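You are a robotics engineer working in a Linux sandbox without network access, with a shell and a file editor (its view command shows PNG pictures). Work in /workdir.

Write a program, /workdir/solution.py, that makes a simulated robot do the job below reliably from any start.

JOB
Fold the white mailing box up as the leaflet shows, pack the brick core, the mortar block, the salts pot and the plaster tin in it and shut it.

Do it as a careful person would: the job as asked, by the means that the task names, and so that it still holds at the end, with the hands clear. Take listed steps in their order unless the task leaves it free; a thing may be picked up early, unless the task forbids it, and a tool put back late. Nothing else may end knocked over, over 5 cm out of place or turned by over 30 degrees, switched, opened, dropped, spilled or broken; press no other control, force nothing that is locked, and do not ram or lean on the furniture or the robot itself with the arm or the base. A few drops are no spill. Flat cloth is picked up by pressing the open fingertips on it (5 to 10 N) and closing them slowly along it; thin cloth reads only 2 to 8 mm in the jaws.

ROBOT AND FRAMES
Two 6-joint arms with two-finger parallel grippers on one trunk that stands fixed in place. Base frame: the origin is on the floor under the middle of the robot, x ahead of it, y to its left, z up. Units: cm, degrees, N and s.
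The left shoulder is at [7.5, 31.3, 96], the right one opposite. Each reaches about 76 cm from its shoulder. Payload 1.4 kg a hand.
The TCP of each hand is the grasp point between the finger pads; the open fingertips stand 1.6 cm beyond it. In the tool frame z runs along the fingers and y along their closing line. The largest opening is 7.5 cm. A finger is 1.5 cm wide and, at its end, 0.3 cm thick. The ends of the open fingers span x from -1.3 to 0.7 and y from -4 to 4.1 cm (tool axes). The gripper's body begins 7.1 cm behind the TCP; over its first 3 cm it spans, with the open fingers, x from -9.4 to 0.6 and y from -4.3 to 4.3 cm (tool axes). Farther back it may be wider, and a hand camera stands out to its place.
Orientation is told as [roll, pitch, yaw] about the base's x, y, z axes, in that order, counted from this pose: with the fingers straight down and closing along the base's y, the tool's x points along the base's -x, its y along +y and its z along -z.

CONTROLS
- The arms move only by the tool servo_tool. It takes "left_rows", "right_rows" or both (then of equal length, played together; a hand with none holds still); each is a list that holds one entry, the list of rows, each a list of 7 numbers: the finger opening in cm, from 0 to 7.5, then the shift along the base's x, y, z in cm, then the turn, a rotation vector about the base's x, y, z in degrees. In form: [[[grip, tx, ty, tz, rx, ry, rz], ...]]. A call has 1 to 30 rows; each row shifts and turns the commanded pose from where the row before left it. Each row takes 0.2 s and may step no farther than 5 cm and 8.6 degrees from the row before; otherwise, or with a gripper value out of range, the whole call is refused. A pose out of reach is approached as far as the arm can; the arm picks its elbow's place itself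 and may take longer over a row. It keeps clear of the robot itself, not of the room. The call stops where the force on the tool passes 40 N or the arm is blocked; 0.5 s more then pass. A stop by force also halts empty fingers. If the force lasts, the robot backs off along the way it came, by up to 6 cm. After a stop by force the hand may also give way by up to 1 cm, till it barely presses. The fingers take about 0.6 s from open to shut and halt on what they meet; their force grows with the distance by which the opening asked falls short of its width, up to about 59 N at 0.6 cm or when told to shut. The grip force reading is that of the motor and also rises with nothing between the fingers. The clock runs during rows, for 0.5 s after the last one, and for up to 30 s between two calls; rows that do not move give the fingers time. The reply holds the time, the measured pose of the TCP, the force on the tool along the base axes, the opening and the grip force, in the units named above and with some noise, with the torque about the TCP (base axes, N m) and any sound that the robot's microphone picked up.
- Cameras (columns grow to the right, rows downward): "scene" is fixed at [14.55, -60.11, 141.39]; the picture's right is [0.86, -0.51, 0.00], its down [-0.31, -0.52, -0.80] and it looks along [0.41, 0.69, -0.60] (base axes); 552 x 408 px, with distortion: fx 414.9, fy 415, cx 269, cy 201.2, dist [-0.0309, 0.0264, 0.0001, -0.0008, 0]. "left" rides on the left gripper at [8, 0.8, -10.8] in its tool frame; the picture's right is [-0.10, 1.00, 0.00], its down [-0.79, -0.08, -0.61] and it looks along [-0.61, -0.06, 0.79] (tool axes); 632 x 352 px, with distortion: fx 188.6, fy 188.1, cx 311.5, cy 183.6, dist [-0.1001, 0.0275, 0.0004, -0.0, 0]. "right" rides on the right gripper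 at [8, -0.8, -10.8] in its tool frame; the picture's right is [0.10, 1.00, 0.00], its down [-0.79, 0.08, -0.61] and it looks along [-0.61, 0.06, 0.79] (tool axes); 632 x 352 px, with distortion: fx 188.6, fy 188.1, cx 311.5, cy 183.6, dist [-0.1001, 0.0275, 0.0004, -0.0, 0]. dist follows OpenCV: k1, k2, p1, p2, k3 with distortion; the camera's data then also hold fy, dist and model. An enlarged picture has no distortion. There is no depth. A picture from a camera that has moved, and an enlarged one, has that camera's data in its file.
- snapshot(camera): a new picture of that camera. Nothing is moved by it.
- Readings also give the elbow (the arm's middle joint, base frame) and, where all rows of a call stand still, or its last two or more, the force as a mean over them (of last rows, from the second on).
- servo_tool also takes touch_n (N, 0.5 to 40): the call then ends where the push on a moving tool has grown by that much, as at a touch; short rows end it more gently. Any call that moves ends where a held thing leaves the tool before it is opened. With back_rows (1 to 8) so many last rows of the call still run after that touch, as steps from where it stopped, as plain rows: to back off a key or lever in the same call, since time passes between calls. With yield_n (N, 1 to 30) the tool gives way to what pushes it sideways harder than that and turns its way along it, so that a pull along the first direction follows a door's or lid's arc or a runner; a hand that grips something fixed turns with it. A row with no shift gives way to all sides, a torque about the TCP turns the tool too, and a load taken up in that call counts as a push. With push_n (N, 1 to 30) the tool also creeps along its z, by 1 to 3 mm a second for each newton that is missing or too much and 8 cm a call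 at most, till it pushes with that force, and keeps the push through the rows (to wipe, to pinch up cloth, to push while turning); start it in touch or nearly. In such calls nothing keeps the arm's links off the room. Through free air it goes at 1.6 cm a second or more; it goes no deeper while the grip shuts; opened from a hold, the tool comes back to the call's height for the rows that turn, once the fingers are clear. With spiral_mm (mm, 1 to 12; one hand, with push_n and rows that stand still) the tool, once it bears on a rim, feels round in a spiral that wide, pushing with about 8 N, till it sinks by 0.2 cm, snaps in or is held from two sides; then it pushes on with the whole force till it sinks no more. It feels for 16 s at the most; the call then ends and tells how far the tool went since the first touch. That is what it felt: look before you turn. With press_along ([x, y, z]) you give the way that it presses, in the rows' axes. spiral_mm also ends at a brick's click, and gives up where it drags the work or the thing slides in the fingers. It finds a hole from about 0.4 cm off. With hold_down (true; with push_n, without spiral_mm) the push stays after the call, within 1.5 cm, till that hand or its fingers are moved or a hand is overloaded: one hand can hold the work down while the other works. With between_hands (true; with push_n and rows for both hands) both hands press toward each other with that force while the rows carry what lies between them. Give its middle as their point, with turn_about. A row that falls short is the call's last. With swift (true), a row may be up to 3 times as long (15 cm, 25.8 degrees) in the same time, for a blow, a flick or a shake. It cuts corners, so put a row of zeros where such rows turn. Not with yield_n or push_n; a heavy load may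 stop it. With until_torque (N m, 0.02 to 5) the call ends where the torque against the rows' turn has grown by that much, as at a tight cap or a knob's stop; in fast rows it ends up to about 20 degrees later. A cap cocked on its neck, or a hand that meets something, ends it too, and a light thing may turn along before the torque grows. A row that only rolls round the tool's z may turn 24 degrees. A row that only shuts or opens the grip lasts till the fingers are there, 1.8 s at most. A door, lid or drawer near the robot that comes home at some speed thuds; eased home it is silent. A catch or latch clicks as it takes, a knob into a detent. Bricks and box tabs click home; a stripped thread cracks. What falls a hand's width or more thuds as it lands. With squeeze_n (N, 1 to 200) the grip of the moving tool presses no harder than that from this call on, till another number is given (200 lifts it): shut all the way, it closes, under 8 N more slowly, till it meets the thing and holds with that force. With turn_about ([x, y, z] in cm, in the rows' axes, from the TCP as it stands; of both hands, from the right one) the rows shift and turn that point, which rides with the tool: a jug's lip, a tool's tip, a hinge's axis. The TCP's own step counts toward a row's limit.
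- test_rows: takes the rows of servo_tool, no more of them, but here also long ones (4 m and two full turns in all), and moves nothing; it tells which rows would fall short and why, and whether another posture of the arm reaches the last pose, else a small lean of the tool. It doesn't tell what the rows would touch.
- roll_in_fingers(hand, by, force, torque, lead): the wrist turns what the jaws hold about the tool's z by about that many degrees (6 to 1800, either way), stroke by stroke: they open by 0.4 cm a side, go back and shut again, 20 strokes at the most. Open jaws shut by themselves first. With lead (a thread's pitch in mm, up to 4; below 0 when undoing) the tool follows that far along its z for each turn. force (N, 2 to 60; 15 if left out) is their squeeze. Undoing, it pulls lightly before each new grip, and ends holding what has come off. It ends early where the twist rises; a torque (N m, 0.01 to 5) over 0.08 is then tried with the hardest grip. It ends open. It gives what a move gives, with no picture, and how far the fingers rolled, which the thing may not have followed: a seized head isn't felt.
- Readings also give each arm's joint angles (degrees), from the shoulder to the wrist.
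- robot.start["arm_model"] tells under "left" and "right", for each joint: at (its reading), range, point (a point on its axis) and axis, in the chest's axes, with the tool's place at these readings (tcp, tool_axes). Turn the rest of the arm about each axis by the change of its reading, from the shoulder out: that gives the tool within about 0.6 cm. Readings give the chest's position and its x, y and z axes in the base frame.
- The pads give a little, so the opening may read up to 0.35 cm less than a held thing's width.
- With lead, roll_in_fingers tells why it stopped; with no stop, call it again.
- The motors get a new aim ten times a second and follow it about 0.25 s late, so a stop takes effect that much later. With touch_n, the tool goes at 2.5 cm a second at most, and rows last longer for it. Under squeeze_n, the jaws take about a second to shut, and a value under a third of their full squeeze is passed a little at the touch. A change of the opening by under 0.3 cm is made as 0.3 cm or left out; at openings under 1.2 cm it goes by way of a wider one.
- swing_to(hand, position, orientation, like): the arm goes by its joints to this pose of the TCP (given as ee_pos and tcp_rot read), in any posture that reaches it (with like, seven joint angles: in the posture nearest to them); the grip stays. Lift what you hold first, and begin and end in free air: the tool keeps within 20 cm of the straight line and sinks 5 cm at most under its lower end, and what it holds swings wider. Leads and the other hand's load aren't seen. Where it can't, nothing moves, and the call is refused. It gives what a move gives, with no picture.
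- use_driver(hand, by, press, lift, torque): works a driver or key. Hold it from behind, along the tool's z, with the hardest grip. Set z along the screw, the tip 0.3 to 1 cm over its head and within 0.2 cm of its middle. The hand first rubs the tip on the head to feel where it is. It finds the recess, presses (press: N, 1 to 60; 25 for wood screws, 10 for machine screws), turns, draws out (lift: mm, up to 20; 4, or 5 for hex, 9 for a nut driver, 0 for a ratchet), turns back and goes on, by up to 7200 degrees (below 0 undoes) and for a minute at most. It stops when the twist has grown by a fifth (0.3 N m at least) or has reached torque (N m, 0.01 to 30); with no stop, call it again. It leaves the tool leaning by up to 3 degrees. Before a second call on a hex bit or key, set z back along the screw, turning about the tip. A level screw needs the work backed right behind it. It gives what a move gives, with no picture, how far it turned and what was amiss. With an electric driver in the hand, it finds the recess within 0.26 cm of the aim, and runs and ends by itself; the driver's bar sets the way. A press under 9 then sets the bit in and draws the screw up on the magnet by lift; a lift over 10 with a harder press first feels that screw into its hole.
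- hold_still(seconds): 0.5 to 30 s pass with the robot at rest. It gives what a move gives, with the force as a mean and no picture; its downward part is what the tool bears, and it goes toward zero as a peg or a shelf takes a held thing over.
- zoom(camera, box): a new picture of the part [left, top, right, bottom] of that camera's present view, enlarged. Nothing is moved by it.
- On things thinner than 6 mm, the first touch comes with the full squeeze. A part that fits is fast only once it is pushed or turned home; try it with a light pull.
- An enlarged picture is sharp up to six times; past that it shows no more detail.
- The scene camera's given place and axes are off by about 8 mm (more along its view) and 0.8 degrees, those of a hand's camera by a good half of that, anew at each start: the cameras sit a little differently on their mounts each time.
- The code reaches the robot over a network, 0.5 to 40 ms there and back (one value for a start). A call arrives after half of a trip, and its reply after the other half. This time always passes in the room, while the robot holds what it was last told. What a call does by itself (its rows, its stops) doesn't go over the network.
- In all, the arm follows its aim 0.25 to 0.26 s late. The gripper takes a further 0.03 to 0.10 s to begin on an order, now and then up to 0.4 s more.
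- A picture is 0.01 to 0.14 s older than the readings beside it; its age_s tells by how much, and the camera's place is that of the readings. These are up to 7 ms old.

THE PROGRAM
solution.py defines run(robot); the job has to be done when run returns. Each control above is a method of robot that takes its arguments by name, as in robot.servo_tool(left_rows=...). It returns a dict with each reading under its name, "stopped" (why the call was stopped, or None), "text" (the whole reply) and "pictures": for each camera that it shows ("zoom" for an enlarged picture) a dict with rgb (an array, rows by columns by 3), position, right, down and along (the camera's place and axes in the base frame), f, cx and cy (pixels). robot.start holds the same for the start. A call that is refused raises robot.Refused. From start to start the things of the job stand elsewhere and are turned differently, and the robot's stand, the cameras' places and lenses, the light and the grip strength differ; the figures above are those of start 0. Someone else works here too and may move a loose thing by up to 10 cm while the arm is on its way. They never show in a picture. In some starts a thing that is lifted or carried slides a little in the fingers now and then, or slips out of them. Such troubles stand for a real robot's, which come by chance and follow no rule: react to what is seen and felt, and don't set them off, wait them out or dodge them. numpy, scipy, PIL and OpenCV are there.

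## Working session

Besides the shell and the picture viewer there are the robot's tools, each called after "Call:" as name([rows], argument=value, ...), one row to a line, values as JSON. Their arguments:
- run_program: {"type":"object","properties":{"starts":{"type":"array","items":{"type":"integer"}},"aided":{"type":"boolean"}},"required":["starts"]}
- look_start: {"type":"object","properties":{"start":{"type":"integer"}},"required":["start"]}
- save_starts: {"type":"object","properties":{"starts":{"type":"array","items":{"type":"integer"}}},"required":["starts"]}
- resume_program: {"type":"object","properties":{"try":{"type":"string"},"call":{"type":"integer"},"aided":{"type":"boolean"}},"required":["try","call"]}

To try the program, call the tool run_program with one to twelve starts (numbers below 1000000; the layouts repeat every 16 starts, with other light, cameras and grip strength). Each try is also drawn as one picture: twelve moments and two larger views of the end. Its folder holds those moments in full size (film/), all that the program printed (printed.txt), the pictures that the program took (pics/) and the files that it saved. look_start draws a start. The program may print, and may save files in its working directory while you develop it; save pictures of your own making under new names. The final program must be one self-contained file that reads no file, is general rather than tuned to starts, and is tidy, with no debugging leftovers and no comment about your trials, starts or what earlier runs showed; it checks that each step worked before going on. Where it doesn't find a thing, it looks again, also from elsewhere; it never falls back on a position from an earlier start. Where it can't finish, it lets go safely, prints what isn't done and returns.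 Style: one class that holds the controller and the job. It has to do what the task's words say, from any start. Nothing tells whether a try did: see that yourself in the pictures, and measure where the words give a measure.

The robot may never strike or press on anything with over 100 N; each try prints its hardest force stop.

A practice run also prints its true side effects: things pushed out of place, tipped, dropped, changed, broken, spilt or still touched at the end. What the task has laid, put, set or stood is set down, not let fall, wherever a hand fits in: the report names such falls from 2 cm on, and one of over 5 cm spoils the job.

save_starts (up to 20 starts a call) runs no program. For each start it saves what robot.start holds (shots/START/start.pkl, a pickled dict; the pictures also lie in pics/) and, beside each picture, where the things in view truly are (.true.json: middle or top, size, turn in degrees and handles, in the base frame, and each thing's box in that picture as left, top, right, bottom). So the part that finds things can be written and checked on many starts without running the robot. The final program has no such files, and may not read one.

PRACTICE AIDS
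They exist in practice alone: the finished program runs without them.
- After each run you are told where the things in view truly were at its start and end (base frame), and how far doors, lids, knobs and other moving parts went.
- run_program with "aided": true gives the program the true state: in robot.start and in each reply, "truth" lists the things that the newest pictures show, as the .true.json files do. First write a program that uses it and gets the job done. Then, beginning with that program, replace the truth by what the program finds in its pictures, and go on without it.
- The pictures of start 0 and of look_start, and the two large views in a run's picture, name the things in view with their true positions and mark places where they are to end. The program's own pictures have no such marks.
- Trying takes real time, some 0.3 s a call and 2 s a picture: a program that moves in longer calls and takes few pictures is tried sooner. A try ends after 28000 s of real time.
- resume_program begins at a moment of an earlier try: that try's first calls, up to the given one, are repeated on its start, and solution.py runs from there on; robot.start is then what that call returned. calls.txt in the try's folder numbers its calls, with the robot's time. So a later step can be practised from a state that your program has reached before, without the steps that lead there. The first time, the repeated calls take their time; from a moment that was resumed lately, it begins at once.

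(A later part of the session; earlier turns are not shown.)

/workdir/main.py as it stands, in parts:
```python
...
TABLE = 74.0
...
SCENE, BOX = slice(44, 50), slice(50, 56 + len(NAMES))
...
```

Call:
run_program(starts=[48,34,35,37,40,42,43,47], aided=true)

```text
start 48: the program crashed; ended at 1160 s after 706 calls; force stops 0; side effects: none; picture: runs/065_start48/film.png
truly, at the start (base frame, cm): white mailing box middle [47.0, 8.0, 74.1], turned 15.0 degrees; brick core middle [72.1, 39.1, 75.4], turned 20.0 degrees; white mailing box inside top [46.9, 8.2, 74.3], turned 15.0 degrees; mortar block middle [63.8, 52.3, 75.4], turned -166.0 degrees; salts pot middle [64.4, -23.9, 75.5], turned 43.0 degrees; plaster tin middle [45.7, -28.1, 75.3], turned 17.0 degrees; white mailing box lid flap middle [39.2, 36.8, 74.1], turned to 0.0 degrees (shut 90.0, open 0.0); white mailing box left lid wing middle [30.2, 24.9, 74.1], turned to 0.0 degrees (shut 90.0, open 0.0); white mailing box lid middle [41.7, 27.7, 74.1], turned to 0.0 degrees (shut 90.0, open 0.0); white mailing box right lid wing middle [53.0, 31.1, 74.1], turned to 0.0 degrees (shut 90.0, open 0.0); white mailing box left front ear middle [37.2, -5.2, 74.1], turned to -0.0 degrees (shut 90.0, open 0.0)
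truly, at the end (base frame, cm): white mailing box middle [50.1, -9.5, 74.1], turned 16.0 degrees; brick core middle [47.1, -11.3, 75.7], turned 34.0 degrees; white mailing box inside top [50.1, -9.3, 74.3], turned 16.0 degrees; mortar block middle [63.8, 52.3, 75.4], turned -166.0 degrees; salts pot middle [64.4, -23.9, 75.5], turned 43.0 degrees; plaster tin middle [45.7, -28.1, 75.3], turned 17.0 degrees; white mailing box wall top middle [52.2, -16.5, 79.7], turned to 83.8 degrees (shut 90.0, open 0.0); white mailing box inner wall middle [52.1, -16.2, 77.0], turned to 95.4 degrees (shut 90.0, open 0.0); white mailing box front wall middle [52.3, -16.9, 76.9], turned to 89.5 degrees (shut 90.0, open 0.0); white mailing box left front ear middle [45.2, -18.5, 76.9], turned to 89.6 degrees (shut 90.0, open 0.0); white mailing box left side middle [40.4, -12.3, 76.9], turned to 89.4 degrees (shut 90.0, open 0.0); white mailing box left back ear middle [41.0, -4.2, 76.9], turned to 84.4 degrees (shut 90.0, open 0.0); white mailing box back wall middle [47.3, 0.2, 75.5], turned to 30.3 degrees (shut 90.0, open 0.0); white mailing box right side middle [59.8, -6.7, 76.9], turned to 91.4 degrees (shut 90.0, open 0.0); white mailing box right back ear middle [55.0, -0.5, 76.8], turned to 91.8 degrees (shut 90.0, open 0.0); white mailing box lid middle [45.0, 8.4, 80.5], turned to -0.2 degrees (shut 90.0, open 0.0)
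truly, parts that move: white mailing box lid flap turns from 90 (shut) to 0 (open) degrees: 0 at the start, -16.1 to 110.9 on the way, 65.3 at the end; white mailing box left lid wing turns from 90 (shut) to 0 (open) degrees: 0 at the start, 0 to 155.4 on the way, 92.9 at the end; white mailing box lid turns from 90 (shut) to 0 (open) degrees: 0 at the start, -0.8 to 2.2 on the way, -0.2 at the end; white mailing box right lid wing turns from 90 (shut) to 0 (open) degrees: 0 at the start, 0 to 154 on the way, 92 at the end; white mailing box left front ear turns from 90 (shut) to 0 (open) degrees: -0 at the start, -37.4 to 154.2 on the way, 89.6 at the end; white mailing box left back ear turns from 90 (shut) to 0 (open) degrees: 0 at the start, -37.3 to 154.1 on the way, 84.4 at the end; white mailing box back wall turns from 90 (shut) to 0 (open) degrees: -0 at the start, -0.7 to 72.7 on the way, 30.3 at the end; white mailing box right back ear turns from 90 (shut) to 0 (open) degrees: 0 at the start, -72.1 to 155.8 on the way, 91.8 at the end
Traceback (most recent call last):
  File "solution.py", line 1736, in run
    if LIVE: pickle.dump((job.robot.calls, {k: v for k, v in job.__dict__.items() if k != 'robot'}, i + 1, dict(job.robot.start)), open(f'state{i + 1}.pkl', 'wb'))
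             ~~~~~~~~~~~^^^^^^^^^^^^^^^^^^^^^^^^^^^^^^^^^^^^^^^^^^^^^^^^^^^^^^^^^^^^^^^^^^^^^^^^^^^^^^^^^^^^^^^^^^^^^^^^^^^^^^^^^^^^^^^^^^^^^^^^^^^^^^^^^^^^^^^^^^^
_pickle.PicklingError: Can't pickle <class '<run_path>.Plan'>: import of module '<run_path>' failed

start 34: the program ran to its end; ended at 1022 s after 672 calls; force stops 0; side effects: none; picture: runs/065_start34/film.png
truly, at the start (base frame, cm): white mailing box middle [35.6, -2.5, 74.1], turned 28.0 degrees; brick core middle [35.5, 33.4, 75.4], turned 151.0 degrees; white mailing box inside top [35.5, -2.4, 74.3], turned 28.0 degrees; mortar block middle [44.8, 26.2, 75.4], turned -169.0 degrees; salts pot middle [28.4, -32.4, 75.5], turned 156.0 degrees; plaster tin middle [46.7, -45.4, 75.3], turned 50.0 degrees; white mailing box left front ear middle [29.1, -17.7, 74.1], turned to -0.0 degrees (shut 90.0, open 0.0); white mailing box back wall middle [30.6, 6.6, 74.1], turned to -0.0 degrees (shut 90.0, open 0.0); white mailing box lid middle [25.9, 15.3, 74.1], turned to -0.0 degrees (shut 90.0, open 0.0); white mailing box left back ear middle [19.4, 0.3, 74.1], turned to 0.0 degrees (shut 90.0, open 0.0); white mailing box inner wall middle [43.5, -17.1, 74.1], turned to -0.0 degrees (shut 90.0, open 0.0); white mailing box wall top middle [42.0, -14.4, 74.1], turned to -0.0 degrees (shut 90.0, open 0.0); white mailing box left lid wing middle [15.4, 10.0, 74.1], turned to 0.0 degrees (shut 90.0, open 0.0); white mailing box front wall middle [40.5, -11.7, 74.1], turned to -0.0 degrees (shut 90.0, open 0.0); white mailing box left side middle [24.2, -8.7, 74.1], turned to 0.0 degrees (shut 90.0, open 0.0); white mailing box right back ear middle [42.1, 12.6, 74.1], turned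 to 0.0 degrees (shut 90.0, open 0.0)
truly, at the end (base frame, cm): white mailing box middle [42.4, -10.9, 74.2], turned 3.0 degrees; brick core middle [35.5, 33.4, 75.4], turned 151.0 degrees; white mailing box inside top [42.4, -10.8, 74.3], turned 3.0 degrees; mortar block middle [44.8, 26.2, 75.4], turned -169.0 degrees; salts pot middle [28.4, -32.4, 75.5], turned 156.0 degrees; plaster tin middle [46.7, -45.4, 75.3], turned 50.0 degrees; white mailing box left back ear middle [34.8, -4.7, 76.8], turned to 101.7 degrees (shut 90.0, open 0.0); white mailing box inner wall middle [43.3, -25.4, 77.9], turned to 0.2 degrees (shut 90.0, open 0.0); white mailing box back wall middle [41.8, -0.5, 74.2], turned to 0.0 degrees (shut 90.0, open 0.0); white mailing box right back ear middle [49.4, -3.3, 77.1], turned to 92.1 degrees (shut 90.0, open 0.0); white mailing box left side middle [32.4, -11.5, 76.9], turned to 91.9 degrees (shut 90.0, open 0.0); white mailing box wall top middle [43.2, -24.2, 75.2], turned to 58.1 degrees (shut 90.0, open 0.0); white mailing box front wall middle [43.0, -21.3, 74.5], turned to 7.4 degrees (shut 90.0, open 0.0); white mailing box left front ear middle [35.7, -18.3, 76.8], turned to 98.0 degrees (shut 90.0, open 0.0); white mailing box right front ear middle [50.2, -17.8, 77.1], turned to 90.2 degrees (shut 90.0, open 0.0); white mailing box right side middle [52.7, -10.3, 76.9], turned to 86.2 degrees (shut 90.0, open 0.0)
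truly, parts that move: white mailing box left front ear turns from 90 (shut) to 0 (open) degrees: -0 at the start, -57.8 to 164 on the way, 98 at the end; white mailing box back wall turns from 90 (shut) to 0 (open) degrees: -0 at the start, -0.1 to -0 on the way, 0 at the end; white mailing box lid turns from 90 (shut) to 0 (open) degrees: -0 at the start, -0 to -0 on the way, -0 at the end; white mailing box left back ear turns from 90 (shut) to 0 (open) degrees: 0 at the start, -59.5 to 169.4 on the way, 101.7 at the end; white mailing box inner wall turns from 90 (shut) to 0 (open) degrees: -0 at the start, -4.2 to 13.7 on the way, 0.2 at the end; white mailing box wall top turns from 90 (shut) to 0 (open) degrees: -0 at the start, -0 to 108.5 on the way, 58.1 at the end; white mailing box left lid wing turns from 90 (shut) to 0 (open) degrees: 0 at the start, 0 to 0 on the way, 0 at the end; white mailing box front wall turns from 90 (shut) to 0 (open) degrees: -0 at the start, -0 to 23.1 on the way, 7.4 at the end

start 35: the program crashed; ended at 1170 s after 702 calls; force stops 0; side effects: none; picture: runs/065_start35/film.png
truly, at the start (base frame, cm): white mailing box middle [50.1, 3.3, 74.1], turned -29.0 degrees; brick core middle [59.4, 38.1, 75.4], turned -84.0 degrees; white mailing box inside top [50.2, 3.5, 74.3], turned -29.0 degrees; mortar block middle [35.7, 22.5, 75.4], turned 105.0 degrees; salts pot middle [38.7, -24.9, 75.5], turned -95.0 degrees; plaster tin middle [62.0, -42.4, 75.3], turned -1.0 degrees; white mailing box inner wall middle [42.0, -11.1, 74.1], turned to -0.0 degrees (shut 90.0, open 0.0); white mailing box wall top middle [43.5, -8.4, 74.1], turned to -0.0 degrees (shut 90.0, open 0.0); white mailing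 box front wall middle [45.0, -5.7, 74.1], turned to -0.0 degrees (shut 90.0, open 0.0); white mailing box left front ear middle [33.9, 0.8, 74.1], turned to -0.0 degrees (shut 90.0, open 0.0); white mailing box right front ear middle [56.3, -11.9, 74.1], turned to -0.0 degrees (shut 90.0, open 0.0); white mailing box left side middle [38.9, 9.7, 74.1], turned to 0.0 degrees (shut 90.0, open 0.0); white mailing box left back ear middle [43.9, 18.6, 74.1], turned to 0.0 degrees (shut 90.0, open 0.0); white mailing box right side middle [61.4, -3.0, 74.1], turned to 0.0 degrees (shut 90.0, open 0.0); white mailing box left lid wing middle [50.0, 27.1, 74.1], turned to 0.0 degrees (shut 90.0, open 0.0); white mailing box back wall middle [55.3, 12.4, 74.1], turned to -0.0 degrees (shut 90.0, open 0.0)
truly, at the end (base frame, cm): white mailing box middle [47.8, -11.1, 74.1], turned 9.0 degrees; brick core middle [45.1, -12.1, 75.7], turned -76.0 degrees; white mailing box inside top [47.7, -10.9, 74.3], turned 9.0 degrees; mortar block middle [35.7, 22.5, 75.4], turned 105.0 degrees; salts pot middle [38.7, -24.9, 75.5], turned -95.0 degrees; plaster tin middle [62.0, -42.4, 75.3], turned -1.0 degrees; white mailing box wall top middle [48.9, -18.3, 79.7], turned to 87.0 degrees (shut 90.0, open 0.0); white mailing box inner wall middle [48.9, -18.0, 77.0], turned to 92.2 degrees (shut 90.0, open 0.0); white mailing box front wall middle [49.0, -18.7, 76.9], turned to 89.5 degrees (shut 90.0, open 0.0); white mailing box left side middle [37.8, -12.7, 76.9], turned to 91.4 degrees (shut 90.0, open 0.0); white mailing box left back ear middle [39.6, -5.3, 76.8], turned to 97.2 degrees (shut 90.0, open 0.0); white mailing box right front ear middle [56.1, -17.2, 76.9],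 turned to 89.6 degrees (shut 90.0, open 0.0); white mailing box back wall middle [46.2, -1.1, 75.5], turned to 29.5 degrees (shut 90.0, open 0.0); white mailing box right side middle [57.8, -9.5, 76.9], turned to 89.3 degrees (shut 90.0, open 0.0); white mailing box right back ear middle [53.8, -2.7, 76.9], turned to 90.1 degrees (shut 90.0, open 0.0); white mailing box lid middle [44.8, 7.4, 80.4], turned to -0.1 degrees (shut 90.0, open 0.0)
truly, parts that move: white mailing box inner wall turns from 90 (shut) to 0 (open) degrees: -0 at the start, -0.1 to 107.3 on the way, 92.2 at the end; white mailing box wall top turns from 90 (shut) to 0 (open) degrees: -0 at the start, -0.2 to 97.2 on the way, 87 at the end; white mailing box front wall turns from 90 (shut) to 0 (open) degrees: -0 at the start, -1.5 to 90.5 on the way, 89.5 at the end; white mailing box left front ear turns from 90 (shut) to 0 (open) degrees: -0 at the start, -54.4 to 150.3 on the way, 89.6 at the end; white mailing box right front ear turns from 90 (shut) to 0 (open) degrees: -0 at the start, -28.9 to 154.2 on the way, 89.6 at the end; white mailing box left side turns from 90 (shut) to 0 (open) degrees: 0 at the start, 0 to 153.6 on the way, 91.4 at the end; white mailing box left back ear turns from 90 (shut) to 0 (open) degrees: 0 at the start, -54.3 to 165.8 on the way, 97.2 at the end; white mailing box right side turns from 90 (shut) to 0 (open) degrees: 0 at the start, 0 to 147.1 on the way, 89.3 at the end
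Traceback (most recent call last):
  File "solution.py", line 1736, in run
    if LIVE: pickle.dump((job.robot.calls, {k: v for k, v in job.__dict__.items() if k != 'robot'}, i + 1, dict(job.robot.start)), open(f'state{i + 1}.pkl', 'wb'))
             ~~~~~~~~~~~^^^^^^^^^^^^^^^^^^^^^^^^^^^^^^^^^^^^^^^^^^^^^^^^^^^^^^^^^^^^^^^^^^^^^^^^^^^^^^^^^^^^^^^^^^^^^^^^^^^^^^^^^^^^^^^^^^^^^^^^^^^^^^^^^^^^^^^^^^^
_pickle.PicklingError: Can't pickle <class '<run_path>.Plan'>: import of module '<run_path>' failed

start 37: the program ran to its end; ended at 1114 s after 734 calls; force stops 0; side effects: none; picture: runs/065_start37/film.png
truly, at the start (base frame, cm): white mailing box middle [52.8, 8.8, 74.1], turned 19.0 degrees; brick core middle [49.1, 48.3, 75.4], turned 93.0 degrees; white mailing box inside top [52.8, 9.0, 74.3], turned 19.0 degrees; mortar block middle [69.9, 46.1, 75.4], turned 148.0 degrees; salts pot middle [68.3, -27.4, 75.5], turned -77.0 degrees; plaster tin middle [52.6, -27.5, 75.3], turned 103.0 degrees; white mailing box left back ear middle [37.3, 14.3, 74.1], turned to 0.0 degrees (shut 90.0, open 0.0); white mailing box left lid wing middle [34.9, 24.5, 74.1], turned to 0.0 degrees (shut 90.0, open 0.0); white mailing box left side middle [40.6, 4.6, 74.1], turned to 0.0 degrees (shut 90.0, open 0.0); white mailing box lid middle [46.1, 28.0, 74.1], turned to 0.0 degrees (shut 90.0, open 0.0); white mailing box back wall middle [49.4, 18.7, 74.1], turned to -0.0 degrees (shut 90.0, open 0.0); white mailing box lid flap middle [43.0, 37.0, 74.1], turned to 0.0 degrees (shut 90.0, open 0.0); white mailing box left front ear middle [44.0, -5.1, 74.1], turned to -0.0 degrees (shut 90.0, open 0.0); white mailing box right lid wing middle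 [57.2, 32.2, 74.1], turned to 0.0 degrees (shut 90.0, open 0.0); white mailing box front wall middle [56.2, -1.0, 74.1], turned to -0.0 degrees (shut 90.0, open 0.0); white mailing box right back ear middle [61.6, 22.8, 74.1], turned to 0.0 degrees (shut 90.0, open 0.0)
truly, at the end (base frame, cm): white mailing box middle [45.6, 4.3, 74.2], turned 42.0 degrees; brick core middle [49.1, 48.3, 75.4], turned 93.0 degrees; white mailing box inside top [45.5, 4.5, 74.3], turned 42.0 degrees; mortar block middle [69.9, 46.1, 75.4], turned 148.0 degrees; salts pot middle [68.3, -27.4, 75.5], turned -77.0 degrees; plaster tin middle [52.6, -27.5, 75.3], turned 103.0 degrees; white mailing box right back ear middle [46.3, 14.7, 77.2], turned to 92.4 degrees (shut 90.0, open 0.0); white mailing box inner wall middle [55.5, -6.5, 77.8], turned to 0.7 degrees (shut 90.0, open 0.0); white mailing box back wall middle [38.6, 12.0, 74.2], turned to 0.0 degrees (shut 90.0, open 0.0); white mailing box right side middle [53.3, 11.4, 76.9], turned to 84.2 degrees (shut 90.0, open 0.0); white mailing box left back ear middle [35.4, 4.9, 76.8], turned to 90.6 degrees (shut 90.0, open 0.0); white mailing box wall top middle [54.5, -5.5, 75.1], turned to 54.6 degrees (shut 90.0, open 0.0); white mailing box front wall middle [52.6, -3.4, 74.5], turned to 6.8 degrees (shut 90.0, open 0.0); white mailing box right front ear middle [56.1, 3.9, 77.2], turned to 88.0 degrees (shut 90.0, open 0.0); white mailing box left front ear middle [45.2, -5.8, 76.8], turned to 92.5 degrees (shut 90.0, open 0.0); white mailing box left side middle [38.1, -2.5, 76.9], turned to 91.5 degrees (shut 90.0, open 0.0)
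truly, parts that move: white mailing box left back ear turns from 90 (shut) to 0 (open) degrees: 0 at the start, -62.6 to 172 on the way, 90.6 at the end; white mailing box left lid wing turns from 90 (shut) to 0 (open) degrees: 0 at the start, 0 to 0 on the way, 0 at the end; white mailing box left side turns from 90 (shut) to 0 (open) degrees: 0 at the start, 0 to 156.1 on the way, 91.5 at the end; white mailing box lid turns from 90 (shut) to 0 (open) degrees: 0 at the start, 0 to 0.3 on the way, -0 at the end; white mailing box back wall turns from 90 (shut) to 0 (open) degrees: -0 at the start, -0.4 to 0.3 on the way, 0 at the end; white mailing box lid flap turns from 90 (shut) to 0 (open) degrees: 0 at the start, 0 to 0 on the way, 0 at the end; white mailing box left front ear turns from 90 (shut) to 0 (open) degrees: -0 at the start, -62.7 to 160.5 on the way, 92.5 at the end; white mailing box right lid wing turns from 90 (shut) to 0 (open) degrees: 0 at the start, 0 to 0.1 on the way, 0.1 at the end

start 40: the program ran to its end; ended at 1003 s after 640 calls; force stops 0; side effects: none; picture: runs/065_start40/film.png
truly, at the start (base frame, cm): white mailing box middle [34.5, -4.3, 74.1], turned -4.0 degrees; brick core middle [30.4, 44.7, 75.4], turned -50.0 degrees; white mailing box inside top [34.6, -4.1, 74.3], turned -4.0 degrees; mortar block middle [28.7, 33.0, 75.4], turned -94.0 degrees; salts pot middle [45.8, -27.7, 75.5], turned -62.0 degrees; plaster tin middle [36.7, -35.8, 75.3], turned -37.0 degrees; white mailing box front wall middle [33.8, -14.7, 74.1], turned to -0.0 degrees (shut 90.0, open 0.0); white mailing box wall top middle [33.5, -17.8, 74.1], turned to -0.0 degrees (shut 90.0, open 0.0); white mailing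 box lid middle [36.1, 16.0, 74.1], turned to 0.0 degrees (shut 90.0, open 0.0); white mailing box left lid wing middle [24.4, 17.2, 74.1], turned to 0.0 degrees (shut 90.0, open 0.0); white mailing box inner wall middle [33.3, -20.8, 74.1], turned to -0.0 degrees (shut 90.0, open 0.0); white mailing box left front ear middle [20.9, -13.6, 74.1], turned to -0.0 degrees (shut 90.0, open 0.0); white mailing box back wall middle [35.3, 6.1, 74.1], turned to -0.0 degrees (shut 90.0, open 0.0); white mailing box left back ear middle [22.5, 6.9, 74.1], turned to 0.0 degrees (shut 90.0, open 0.0); white mailing box left side middle [21.7, -3.3, 74.1], turned to 0.0 degrees (shut 90.0, open 0.0); white mailing box lid flap middle [36.8, 25.4, 74.1], turned to 0.0 degrees (shut 90.0, open 0.0)
truly, at the end (base frame, cm): white mailing box middle [36.9, -4.4, 74.2], turned -18.0 degrees; brick core middle [30.4, 44.7, 75.4], turned -50.0 degrees; white mailing box inside top [36.9, -4.3, 74.3], turned -18.0 degrees; mortar block middle [28.7, 33.0, 75.4], turned -94.0 degrees; salts pot middle [45.8, -27.7, 75.5], turned -62.0 degrees; plaster tin middle [36.7, -35.8, 75.3], turned -37.0 degrees; white mailing box inner wall middle [32.5, -17.8, 78.0], turned to 1.3 degrees (shut 90.0, open 0.0); white mailing box right back ear middle [46.2, 0.1, 77.2], turned to 92.5 degrees (shut 90.0, open 0.0); white mailing box left back ear middle [32.2, 4.7, 77.0], turned to 91.5 degrees (shut 90.0, open 0.0); white mailing box back wall middle [40.1, 5.5, 74.2], turned to 0.0 degrees (shut 90.0, open 0.0); white mailing box wall top middle [32.7, -17.0, 75.1], turned to 66.0 degrees (shut 90.0, open 0.0); white mailing box right side middle [46.8, -7.7, 76.9], turned to 83.9 degrees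 (shut 90.0, open 0.0); white mailing box left front ear middle [27.7, -9.0, 77.0], turned to 92.0 degrees (shut 90.0, open 0.0); white mailing box front wall middle [33.6, -14.3, 74.4], turned to 6.0 degrees (shut 90.0, open 0.0); white mailing box left side middle [27.1, -1.3, 76.9], turned to 88.3 degrees (shut 90.0, open 0.0); white mailing box right front ear middle [41.8, -13.6, 77.2], turned to 92.0 degrees (shut 90.0, open 0.0)
truly, parts that move: white mailing box front wall turns from 90 (shut) to 0 (open) degrees: -0 at the start, -0.2 to 26.3 on the way, 6 at the end; white mailing box wall top turns from 90 (shut) to 0 (open) degrees: -0 at the start, -0 to 118.7 on the way, 66 at the end; white mailing box lid turns from 90 (shut) to 0 (open) degrees: 0 at the start, -0.1 to 0.2 on the way, -0 at the end; white mailing box left lid wing turns from 90 (shut) to 0 (open) degrees: 0 at the start, 0 to 0.1 on the way, 0.1 at the end; white mailing box inner wall turns from 90 (shut) to 0 (open) degrees: -0 at the start, -1.9 to 12.9 on the way, 1.3 at the end; white mailing box left front ear turns from 90 (shut) to 0 (open) degrees: -0 at the start, -29 to 154.2 on the way, 92 at the end; white mailing box back wall turns from 90 (shut) to 0 (open) degrees: -0 at the start, -0.6 to 0.5 on the way, 0 at the end; white mailing box left back ear turns from 90 (shut) to 0 (open) degrees: 0 at the start, -28.9 to 153.4 on the way, 91.5 at the end

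start 42: the program ran to its end; ended at 1392 s after 927 calls; force stops 2, the hardest at 50 N; side effects: none; picture: runs/065_start42/film.png
truly, at the start (base frame, cm): white mailing box middle [47.0, 10.7, 74.1], turned 148.0 degrees; brick core middle [31.4, 35.0, 75.4], turned -139.0 degrees; white mailing box inside top [47.0, 10.5, 74.3], turned 148.0 degrees; mortar block middle [43.9, 46.7, 75.4], turned -43.0 degrees; salts pot middle [47.5, -22.6, 75.5], turned -111.0 degrees; plaster tin middle [31.1, -33.2, 75.3], turned 142.0 degrees; white mailing box right side middle [36.1, 17.5, 74.1], turned to 0.0 degrees (shut 90.0, open 0.0); white mailing box right front ear middle [41.5, 26.2, 74.1], turned to -0.0 degrees (shut 90.0, open 0.0); white mailing box right lid wing middle [26.1, -0.6, 74.1], turned to 0.0 degrees (shut 90.0, open 0.0); white mailing box right back ear middle [30.7, 8.8, 74.1], turned to 0.0 degrees (shut 90.0, open 0.0); white mailing box lid flap middle [31.3, -14.6, 74.1], turned to -0.0 degrees (shut 90.0, open 0.0); white mailing box lid middle [36.3, -6.6, 74.1], turned to 0.0 degrees (shut 90.0, open 0.0); white mailing box front wall middle [52.6, 19.5, 74.1], turned to -0.0 degrees (shut 90.0, open 0.0); white mailing box back wall middle [41.5, 1.8, 74.1], turned to -0.0 degrees (shut 90.0, open 0.0); white mailing box wall top middle [54.2, 22.1, 74.1], turned to -0.0 degrees (shut 90.0, open 0.0); white mailing box left lid wing middle [46.1, -13.1, 74.1], turned to 0.0 degrees (shut 90.0, open 0.0)
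truly, at the end (base frame, cm): white mailing box middle [-7.1, 57.8, 7.0], turned 50.0 degrees; brick core middle [31.4, 35.0, 75.4], turned -139.0 degrees; white mailing box inside top [-7.0, 57.7, 6.8], turned 50.0 degrees; mortar block middle [43.9, 46.7, 75.4], turned -43.0 degrees; salts pot middle [47.5, -22.6, 75.5], turned -111.0 degrees; plaster tin middle [31.1, -33.2, 75.3], turned 142.0 degrees
truly, parts that move: white mailing box right side turns from 90 (shut) to 0 (open) degrees: 0 at the start, 0 to 141 on the way, 84.5 at the end; white mailing box right front ear turns from 90 (shut) to 0 (open) degrees: -0 at the start, -13.1 to 152.5 on the way, 87.2 at the end; white mailing box right lid wing turns from 90 (shut) to 0 (open) degrees: 0 at the start, 0 to 0 on the way, 0 at the end; white mailing box right back ear turns from 90 (shut) to 0 (open) degrees: 0 at the start, -13.1 to 151.2 on the way, 89.7 at the end; white mailing box lid flap turns from 90 (shut) to 0 (open) degrees: -0 at the start, -0 to 1.3 on the way, 1.3 at the end; white mailing box lid turns from 90 (shut) to 0 (open) degrees: 0 at the start, -0.2 to 3.4 on the way, 0.2 at the end; white mailing box front wall turns from 90 (shut) to 0 (open) degrees: -0 at the start, -0 to 92.2 on the way, 42.1 at the end; white mailing box back wall turns from 90 (shut) to 0 (open) degrees: -0 at the start, -0.4 to 13.4 on the way, 0.3 at the end

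start 43: the program ran to its end; ended at 1052 s after 699 calls; force stops 0; side effects: none; picture: runs/065_start43/film.png
truly, at the start (base frame, cm): white mailing box middle [44.8, 5.5, 74.1], turned -24.0 degrees; brick core middle [54.5, 42.9, 75.4], turned 170.0 degrees; white mailing box inside top [44.8, 5.7, 74.3], turned -24.0 degrees; mortar block middle [47.2, 49.0, 75.4], turned 3.0 degrees; salts pot middle [45.1, -22.5, 75.5], turned 48.0 degrees; plaster tin middle [33.0, -27.1, 75.3], turned -119.0 degrees; white mailing box left front ear middle [28.8, 1.3, 74.1], turned to -0.0 degrees (shut 90.0, open 0.0); white mailing box inner wall middle [38.1, -9.7, 74.1], turned to -0.0 degrees (shut 90.0, open 0.0); white mailing box wall top middle [39.3, -6.9, 74.1], turned to -0.0 degrees (shut 90.0, open 0.0); white mailing box front wall middle [40.6, -4.0, 74.1], turned to -0.0 degrees (shut 90.0, open 0.0); white mailing box left side middle [32.9, 10.7, 74.1], turned to 0.0 degrees (shut 90.0, open 0.0); white mailing box left back ear middle [37.1, 20.1, 74.1], turned to 0.0 degrees (shut 90.0, open 0.0); white mailing box left lid wing middle [42.3, 29.2, 74.1], turned to 0.0 degrees (shut 90.0, open 0.0); white mailing box back wall middle [49.0, 15.0, 74.1], turned to -0.0 degrees (shut 90.0, open 0.0); white mailing box right front ear middle [52.4, -9.1, 74.1], turned to -0.0 degrees (shut 90.0, open 0.0); white mailing box lid middle [52.9, 24.1, 74.1], turned to 0.0 degrees (shut 90.0, open 0.0)
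truly, at the end (base frame, cm): white mailing box middle [41.5, 6.7, 74.2], turned 7.0 degrees; brick core middle [54.5, 42.9, 75.4], turned 170.0 degrees; white mailing box inside top [41.5, 6.8, 74.3], turned 7.0 degrees; mortar block middle [47.2, 49.0, 75.4], turned 3.0 degrees; salts pot middle [45.1, -22.5, 75.5], turned 48.0 degrees; plaster tin middle [33.0, -27.1, 75.3], turned -119.0 degrees; white mailing box right back ear middle [47.9, 14.8, 77.1], turned to 91.5 degrees (shut 90.0, open 0.0); white mailing box inner wall middle [43.4, -7.9, 77.8], turned to 0.5 degrees (shut 90.0, open 0.0); white mailing box back wall middle [40.2, 17.0, 74.2], turned to 0.0 degrees (shut 90.0, open 0.0); white mailing box right side middle [51.7, 8.0, 76.9], turned to 86.8 degrees (shut 90.0, open 0.0); white mailing box left back ear middle [33.3, 12.9, 77.0], turned to 92.6 degrees (shut 90.0, open 0.0); white mailing box wall top middle [43.2, -6.5, 75.1], turned to 56.2 degrees (shut 90.0, open 0.0); white mailing box front wall middle [42.8, -3.7, 74.5], turned to 6.4 degrees (shut 90.0, open 0.0); white mailing box left front ear middle [35.2, -1.6, 77.0], turned to 88.3 degrees (shut 90.0, open 0.0); white mailing box right front ear middle [49.7, 0.4, 77.1], turned to 91.2 degrees (shut 90.0, open 0.0); white mailing box left side middle [31.3, 5.4, 76.9], turned to 88.0 degrees (shut 90.0, open 0.0)
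truly, parts that move: white mailing box left front ear turns from 90 (shut) to 0 (open) degrees: -0 at the start, -36.3 to 153.1 on the way, 88.3 at the end; white mailing box inner wall turns from 90 (shut) to 0 (open) degrees: -0 at the start, -3 to 14.1 on the way, 0.5 at the end; white mailing box wall top turns from 90 (shut) to 0 (open) degrees: -0 at the start, -0 to 105.3 on the way, 56.2 at the end; white mailing box front wall turns from 90 (shut) to 0 (open) degrees: -0 at the start, -0 to 21.9 on the way, 6.4 at the end; white mailing box left side turns from 90 (shut) to 0 (open) degrees: 0 at the start, 0 to 148.8 on the way, 88 at the end; white mailing box left back ear turns from 90 (shut) to 0 (open) degrees: 0 at the start, -36.2 to 155.2 on the way, 92.6 at the end; white mailing box left lid wing turns from 90 (shut) to 0 (open) degrees: 0 at the start, 0 to 0 on the way, 0 at the end; white mailing box back wall turns from 90 (shut) to 0 (open) degrees: -0 at the start, -0.3 to 0.1 on the way, 0 at the end

start 47: the program ran to its end; ended at 1322 s after 841 calls; force stops 1, the hardest at 44 N; side effects: none; picture: runs/065_start47/film.png
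truly, at the start (base frame, cm): white mailing box middle [43.5, -9.1, 74.1], turned 31.0 degrees; brick core middle [47.5, 28.5, 75.4], turned 34.0 degrees; white mailing box inside top [43.4, -9.0, 74.3], turned 31.0 degrees; mortar block middle [30.1, 30.8, 75.4], turned 28.0 degrees; salts pot middle [37.7, -31.9, 75.5], turned 67.0 degrees; plaster tin middle [51.7, -36.9, 75.3], turned 79.0 degrees; white mailing box lid middle [33.1, 8.3, 74.1], turned to -0.0 degrees (shut 90.0, open 0.0); white mailing box left side middle [32.4, -15.7, 74.1], turned to 0.0 degrees (shut 90.0, open 0.0); white mailing box left front ear middle [37.7, -24.5, 74.1], turned to -0.0 degrees (shut 90.0, open 0.0); white mailing box lid flap middle [28.2, 16.4, 74.1], turned to 0.0 degrees (shut 90.0, open 0.0); white mailing box left lid wing middle [22.8, 2.6, 74.1], turned to 0.0 degrees (shut 90.0, open 0.0); white mailing box back wall middle [38.1, -0.2, 74.1], turned to -0.0 degrees (shut 90.0, open 0.0); white mailing box right lid wing middle [43.0, 14.7, 74.1], turned to 0.0 degrees (shut 90.0, open 0.0); white mailing box left back ear middle [27.2, -6.9, 74.1], turned to 0.0 degrees (shut 90.0, open 0.0); white mailing box front wall middle [48.8, -18.1, 74.1], turned to -0.0 degrees (shut 90.0, open 0.0); white mailing box wall top middle [50.4, -20.7, 74.1], turned to -0.0 degrees (shut 90.0, open 0.0)
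truly, at the end (base frame, cm): white mailing box middle [43.4, -6.6, 74.2], turned 19.0 degrees; brick core middle [47.5, 28.5, 75.4], turned 34.0 degrees; white mailing box inside top [43.4, -6.4, 74.3], turned 19.0 degrees; mortar block middle [30.1, 30.8, 75.4], turned 28.0 degrees; salts pot middle [34.6, -32.8, 75.5], turned 100.0 degrees; plaster tin middle [51.7, -36.9, 75.3], turned 79.0 degrees; white mailing box inner wall middle [46.3, -14.6, 80.1], turned to 64.2 degrees (shut 90.0, open 0.0); white mailing box right back ear middle [47.8, 2.7, 76.9], turned to 89.5 degrees (shut 90.0, open 0.0); white mailing box wall top middle [47.1, -17.0, 78.8], turned to 43.2 degrees (shut 90.0, open 0.0); white mailing box left front ear middle [39.1, -16.0, 76.8], turned to 88.5 degrees (shut 90.0, open 0.0); white mailing box back wall middle [40.0, 3.2, 74.2], turned to 0.0 degrees (shut 90.0, open 0.0); white mailing box front wall middle [46.6, -15.5, 76.3], turned to 51.5 degrees (shut 90.0, open 0.0); white mailing box right side middle [53.0, -3.2, 76.9], turned to 89.8 degrees (shut 90.0, open 0.0); white mailing box left back ear middle [34.3, -2.2, 76.8], turned to 92.8 degrees (shut 90.0, open 0.0); white mailing box right front ear middle [52.7, -11.0, 76.9], turned to 91.4 degrees (shut 90.0, open 0.0); white mailing box left side middle [33.9, -10.0, 76.9], turned to 91.0 degrees (shut 90.0, open 0.0)
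truly, parts that move: white mailing box lid turns from 90 (shut) to 0 (open) degrees: -0 at the start, -0.3 to 0.2 on the way, -0 at the end; white mailing box left side turns from 90 (shut) to 0 (open) degrees: 0 at the start, 0 to 152.3 on the way, 91 at the end; white mailing box left front ear turns from 90 (shut) to 0 (open) degrees: -0 at the start, -49.6 to 148.5 on the way, 88.5 at the end; white mailing box lid flap turns from 90 (shut) to 0 (open) degrees: 0 at the start, 0 to 0 on the way, 0 at the end; white mailing box left lid wing turns from 90 (shut) to 0 (open) degrees: 0 at the start, 0 to 0 on the way, 0 at the end; white mailing box back wall turns from 90 (shut) to 0 (open) degrees: -0 at the start, -0.3 to 0.2 on the way, 0 at the end; white mailing box right lid wing turns from 90 (shut) to 0 (open) degrees: 0 at the start, 0 to 0.1 on the way, 0.1 at the end; white mailing box left back ear turns from 90 (shut) to 0 (open) degrees: 0 at the start, -49.5 to 156.7 on the way, 92.8 at the end
```

```bash
cd /workdir
for n in 48 34 35 37 40 42 43 47; do echo "## $n sides/ears: $(awk '/== 1 /,/== 9 /' runs/065_start$n/log.txt | grep -E 'check|setback' | sed -E 's/ c[0-9]+ //; s/check [0-9]+\/[0-9]+ //; s/ @.*//; s/ (fe|be)[+-]=-[0-9]+//g' | grep -v '^@' | tr '\n' ';' | cut -c1-330)"; done; grep -h holds runs/065_*/log.txt | awk '{print $3,$4}' | sort -n | awk '{a[$1]=a[$1]" "$2} END{for(k in a) print k":"a[k]}' | sort -n | cut -c1-110 | tail -7
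```

```text
## 48 sides/ears: s-=0;s-=13;s-=89;;s+=8;s+=29;s+=94;;fe+=69 s+=91;fe+=91 s+=86;be+=93 s+=81;fe-=92 s-=81;setback the card didn't move as it should;;s+=92;s-=90;
## 34 sides/ears: s+=25;s+=86;s-=23;s-=92;;fe+=91 s+=76;be+=93 s+=70;;fe-=98 s-=82;;be-=102 s-=76;s+=86;s-=92;
## 35 sides/ears: s-=25;s-=92;;s+=17;s+=88;fe+=92 s+=74;;be+=92 s+=71;fe-=40 s-=81;fe-=90 s-=81;be-=99 s-=74;s+=88;s-=92;
## 37 sides/ears: s-=28;s-=92;;s+=22;s+=94;;fe+=88 s+=83;;be+=93 s+=84;;fe-=93 s-=75;;be-=91 s-=75;setback the arm would meet the other arm;;s-=92;
## 40 sides/ears: s+=24;s+=95;;s-=26;s-=88;;fe+=92 s+=84;be+=93 s+=84;;fe-=92 s-=80;;be-=92 s-=80;s-=88;
## 42 sides/ears: s+=-0;s+=7;setback the arm would meet the other arm;;s+=37;setback the arm would meet the other arm;;s-=5;;s-=21;s-=85;fe+=91 s+=79;be+=90 s+=69;;fe-=90 s-=78;be-=91 s-=78;s+=85;s-=85;
## 43 sides/ears: s-=4;s-=15;s-=89;s+=24;s+=87;fe+=92 s+=78;;be+=92 s+=75;;fe-=89 s-=76;;be-=93 s-=72;s+=86;s-=89;
## 47 sides/ears: s-=-0;s-=16;s-=90;;s+=0;s+=0;s+=0;s+=-0;s+=5;s+=26;s+=89;;fe+=91 s+=83;be+=90 s+=82;;fe-=89 s-=79;;be-=93 s-=78;s+=90;setback the arm would meet the other arm;;
19: 20 22 22 22 22 22 22 22 22 22 22 22 22 22 23 23 23 24 24 25 25
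20: 22 23 23 23 24 24 24 24 24 26
21: 23 23 23 23 24 25 25 25 25 25 25 26 26 26 27
22: 23 24 25 25 26 26 26
23: 25 25 25 25 26 26 26 26 26 27 28 29 29
24: 25 27 27 28 28 28 28 29 29 29 29
25: 27 28 28 29 29
```

```bash
cd /workdir && for n in 34 43; do echo "## $n"; awk '/== 9 /,/== 10 /' runs/065_start$n/log.txt | grep -v holds | sed -E 's/ l?r?\{u:[^}]*\}//' | grep -E 'plan|then|front=|top=|setback' | cut -c1-125 | head -17; done; for n in 48 35 47 42 37 40; do echo "## $n"; awk '/== 9 /,/== 10 /' runs/065_start$n/log.txt | grep -E 'check.*front|setback' | sed -E 's/ c[0-9]+ //; s/check [0-9]+\/[0-9]+ //; s/ @.*//' | tr '\n' ';' | cut -c1-250; echo; done
```

```text
## 34
 c379 plan 3.8 r{place:-1.9 slant:-2.1 flip:-0.63}
   . c397 r z5.2 0.6 3.3 -1.6 F -0.1 0.2 -0.1 g 4.0 | inner=-2 top=7 at=42.3,-10.9,4/0
 c403 check 495/603 front=0 top=8 inner=-1 @ 41.7 -10.7 3.8
 c403 plan 6.9 r{place:0.85 slant:-0.58 flip:-0.4}
   . c416 r z-0.0 0.4 0.0 -0.1 F -0.3 -0.1 -4.5 g 4.0 | top=4
   . c418 r z0.1 0.4 0.3 -0.1 F -0.4 6.3 -2.1 g 4.07 | top=6
   . c420 r z5.7 0.2 2.2 -1.0 F 0.3 2.9 -0.9 g 4.03 | front=13 inner=14 top=62 at=42.3,-10.9,4/0
   . c422 r | front=1 inner=0 top=36 at=42.3,-10.8,4/0
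 c426 check 481/605 front=2 top=36 inner=0 @ 41.7 -10.6 3.8
 c426 plan 2.9 r{place:2 slant:-8.4 spin:68 lean:-8.1 follow:-16}
   . c440 r z1.0 -0.0 0.4 0.1 F 0.0 1.9 1.3 | top=39
   . c441 r z2.5 0.0 0.6 0.1 F -0.2 1.0 1.7 | front=7 inner=3 top=44
   . c442 r z3.7 0.1 0.3 -0.0 F -0.7 0.6 2.2 | front=9 top=46
   . c443 r z4.9 0.0 -0.0 -0.1 F -0.2 0.9 1.3 | front=12 inner=5 top=51
   . c444 r z5.8 -0.0 -0.1 -0.1 F 0.1 1.4 1.1 | front=16 top=57
   . c445 r z6.2 -0.0 -0.2 -0.1 F 0.1 1.9 0.9 | front=18 inner=8 top=65
   . c446 r z6.4 -0.1 -0.6 -0.0 F 0.3 3.2 0.4 | front=22 top=75
## 43
 c399 plan 4.9 r{place:0.82 slant:-9.7 flip:-0.87}
 c399 plan 0.0
 c418 then 2.4 r{place:-0.29 slant:-33 flip:-0.54}
   . c436 r z5.6 -0.3 4.3 -1.4 F -0.1 -0.1 0.3 g 3.92 | inner=-2 top=2
 c442 check 522/623 front=0 top=3 inner=-1 @ 40.0 6.4 7.1
 c442 plan 2.7 r{place:-0.63 slant:-6.3 flip:-0.59}
   . c461 r z5.1 0.2 4.5 -1.7 F -0.4 0.1 0.8 g 3.92 | top=4
 c467 check 482/538 front=0 top=4 inner=-1 @ 40.0 6.4 7.2
 c467 plan 3.8 r{place:-1 slant:-35 flip:-0.21}
   . c485 r z6.0 -1.1 1.0 -1.0 F 0.1 3.9 -1.5 g 3.96 | front=13 inner=14 top=49
   . c487 r | front=0 inner=-1 top=27
 c491 check 493/560 front=0 top=28 inner=-1 @ 40.0 6.4 7.1
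 c491 plan 1.5 r{place:1.7 slant:-8.8 spin:28 lean:18 follow:3.3}
   . c503 r z2.6 0.0 0.6 0.3 F 0.2 0.4 1.1 | front=5 inner=2 top=34
   . c504 r z3.7 0.1 0.1 -0.1 F -0.3 0.3 1.1 | front=8 top=36
   . c505 r z5.0 0.0 -0.1 -0.2 F -0.2 0.9 0.8 | front=11 inner=5 top=41
   . c506 r z5.9 0.0 -0.3 -0.1 F -0.1 1.8 0.6 | front=14 inner=8 top=49
## 48
front=10 top=3 inner=-0;front=51 top=5 inner=2;

## 35
front=13 top=0 inner=0;front=52 top=1 inner=1;

## 47
front=0 top=0 inner=0;front=0 top=0 inner=0;front=0 top=0 inner=0;front=0 top=27 inner=0;front=42 top=43 inner=2;

## 42
front=0 top=0 inner=0;front=0 top=0 inner=1;front=0 top=0 inner=1;front=0 top=0 inner=1;front=0 top=0 inner=0;front=0 top=0 inner=0;front=0 top=0 inner=-0;front=9 top=5 inner=-0;front=52 top=7 inner=2;

## 37
front=0 top=4 inner=-1;front=0 top=43 inner=1;front=5 top=43 inner=-0;front=4 top=27 inner=-2;front=6 top=51 inner=0;front=4 top=38 inner=-2;front=5 top=54 inner=0;front=7 top=55 inner=1;front=7 top=55 inner=1;

## 40
front=0 top=7 inner=-2;front=0 top=43 inner=0;front=9 top=56 inner=1;front=8 top=57 inner=1;front=9 top=61 inner=2;front=8 top=61 inner=1;front=8 top=62 inner=2;front=8 top=65 inner=1;front=6 top=67 inner=2;
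```

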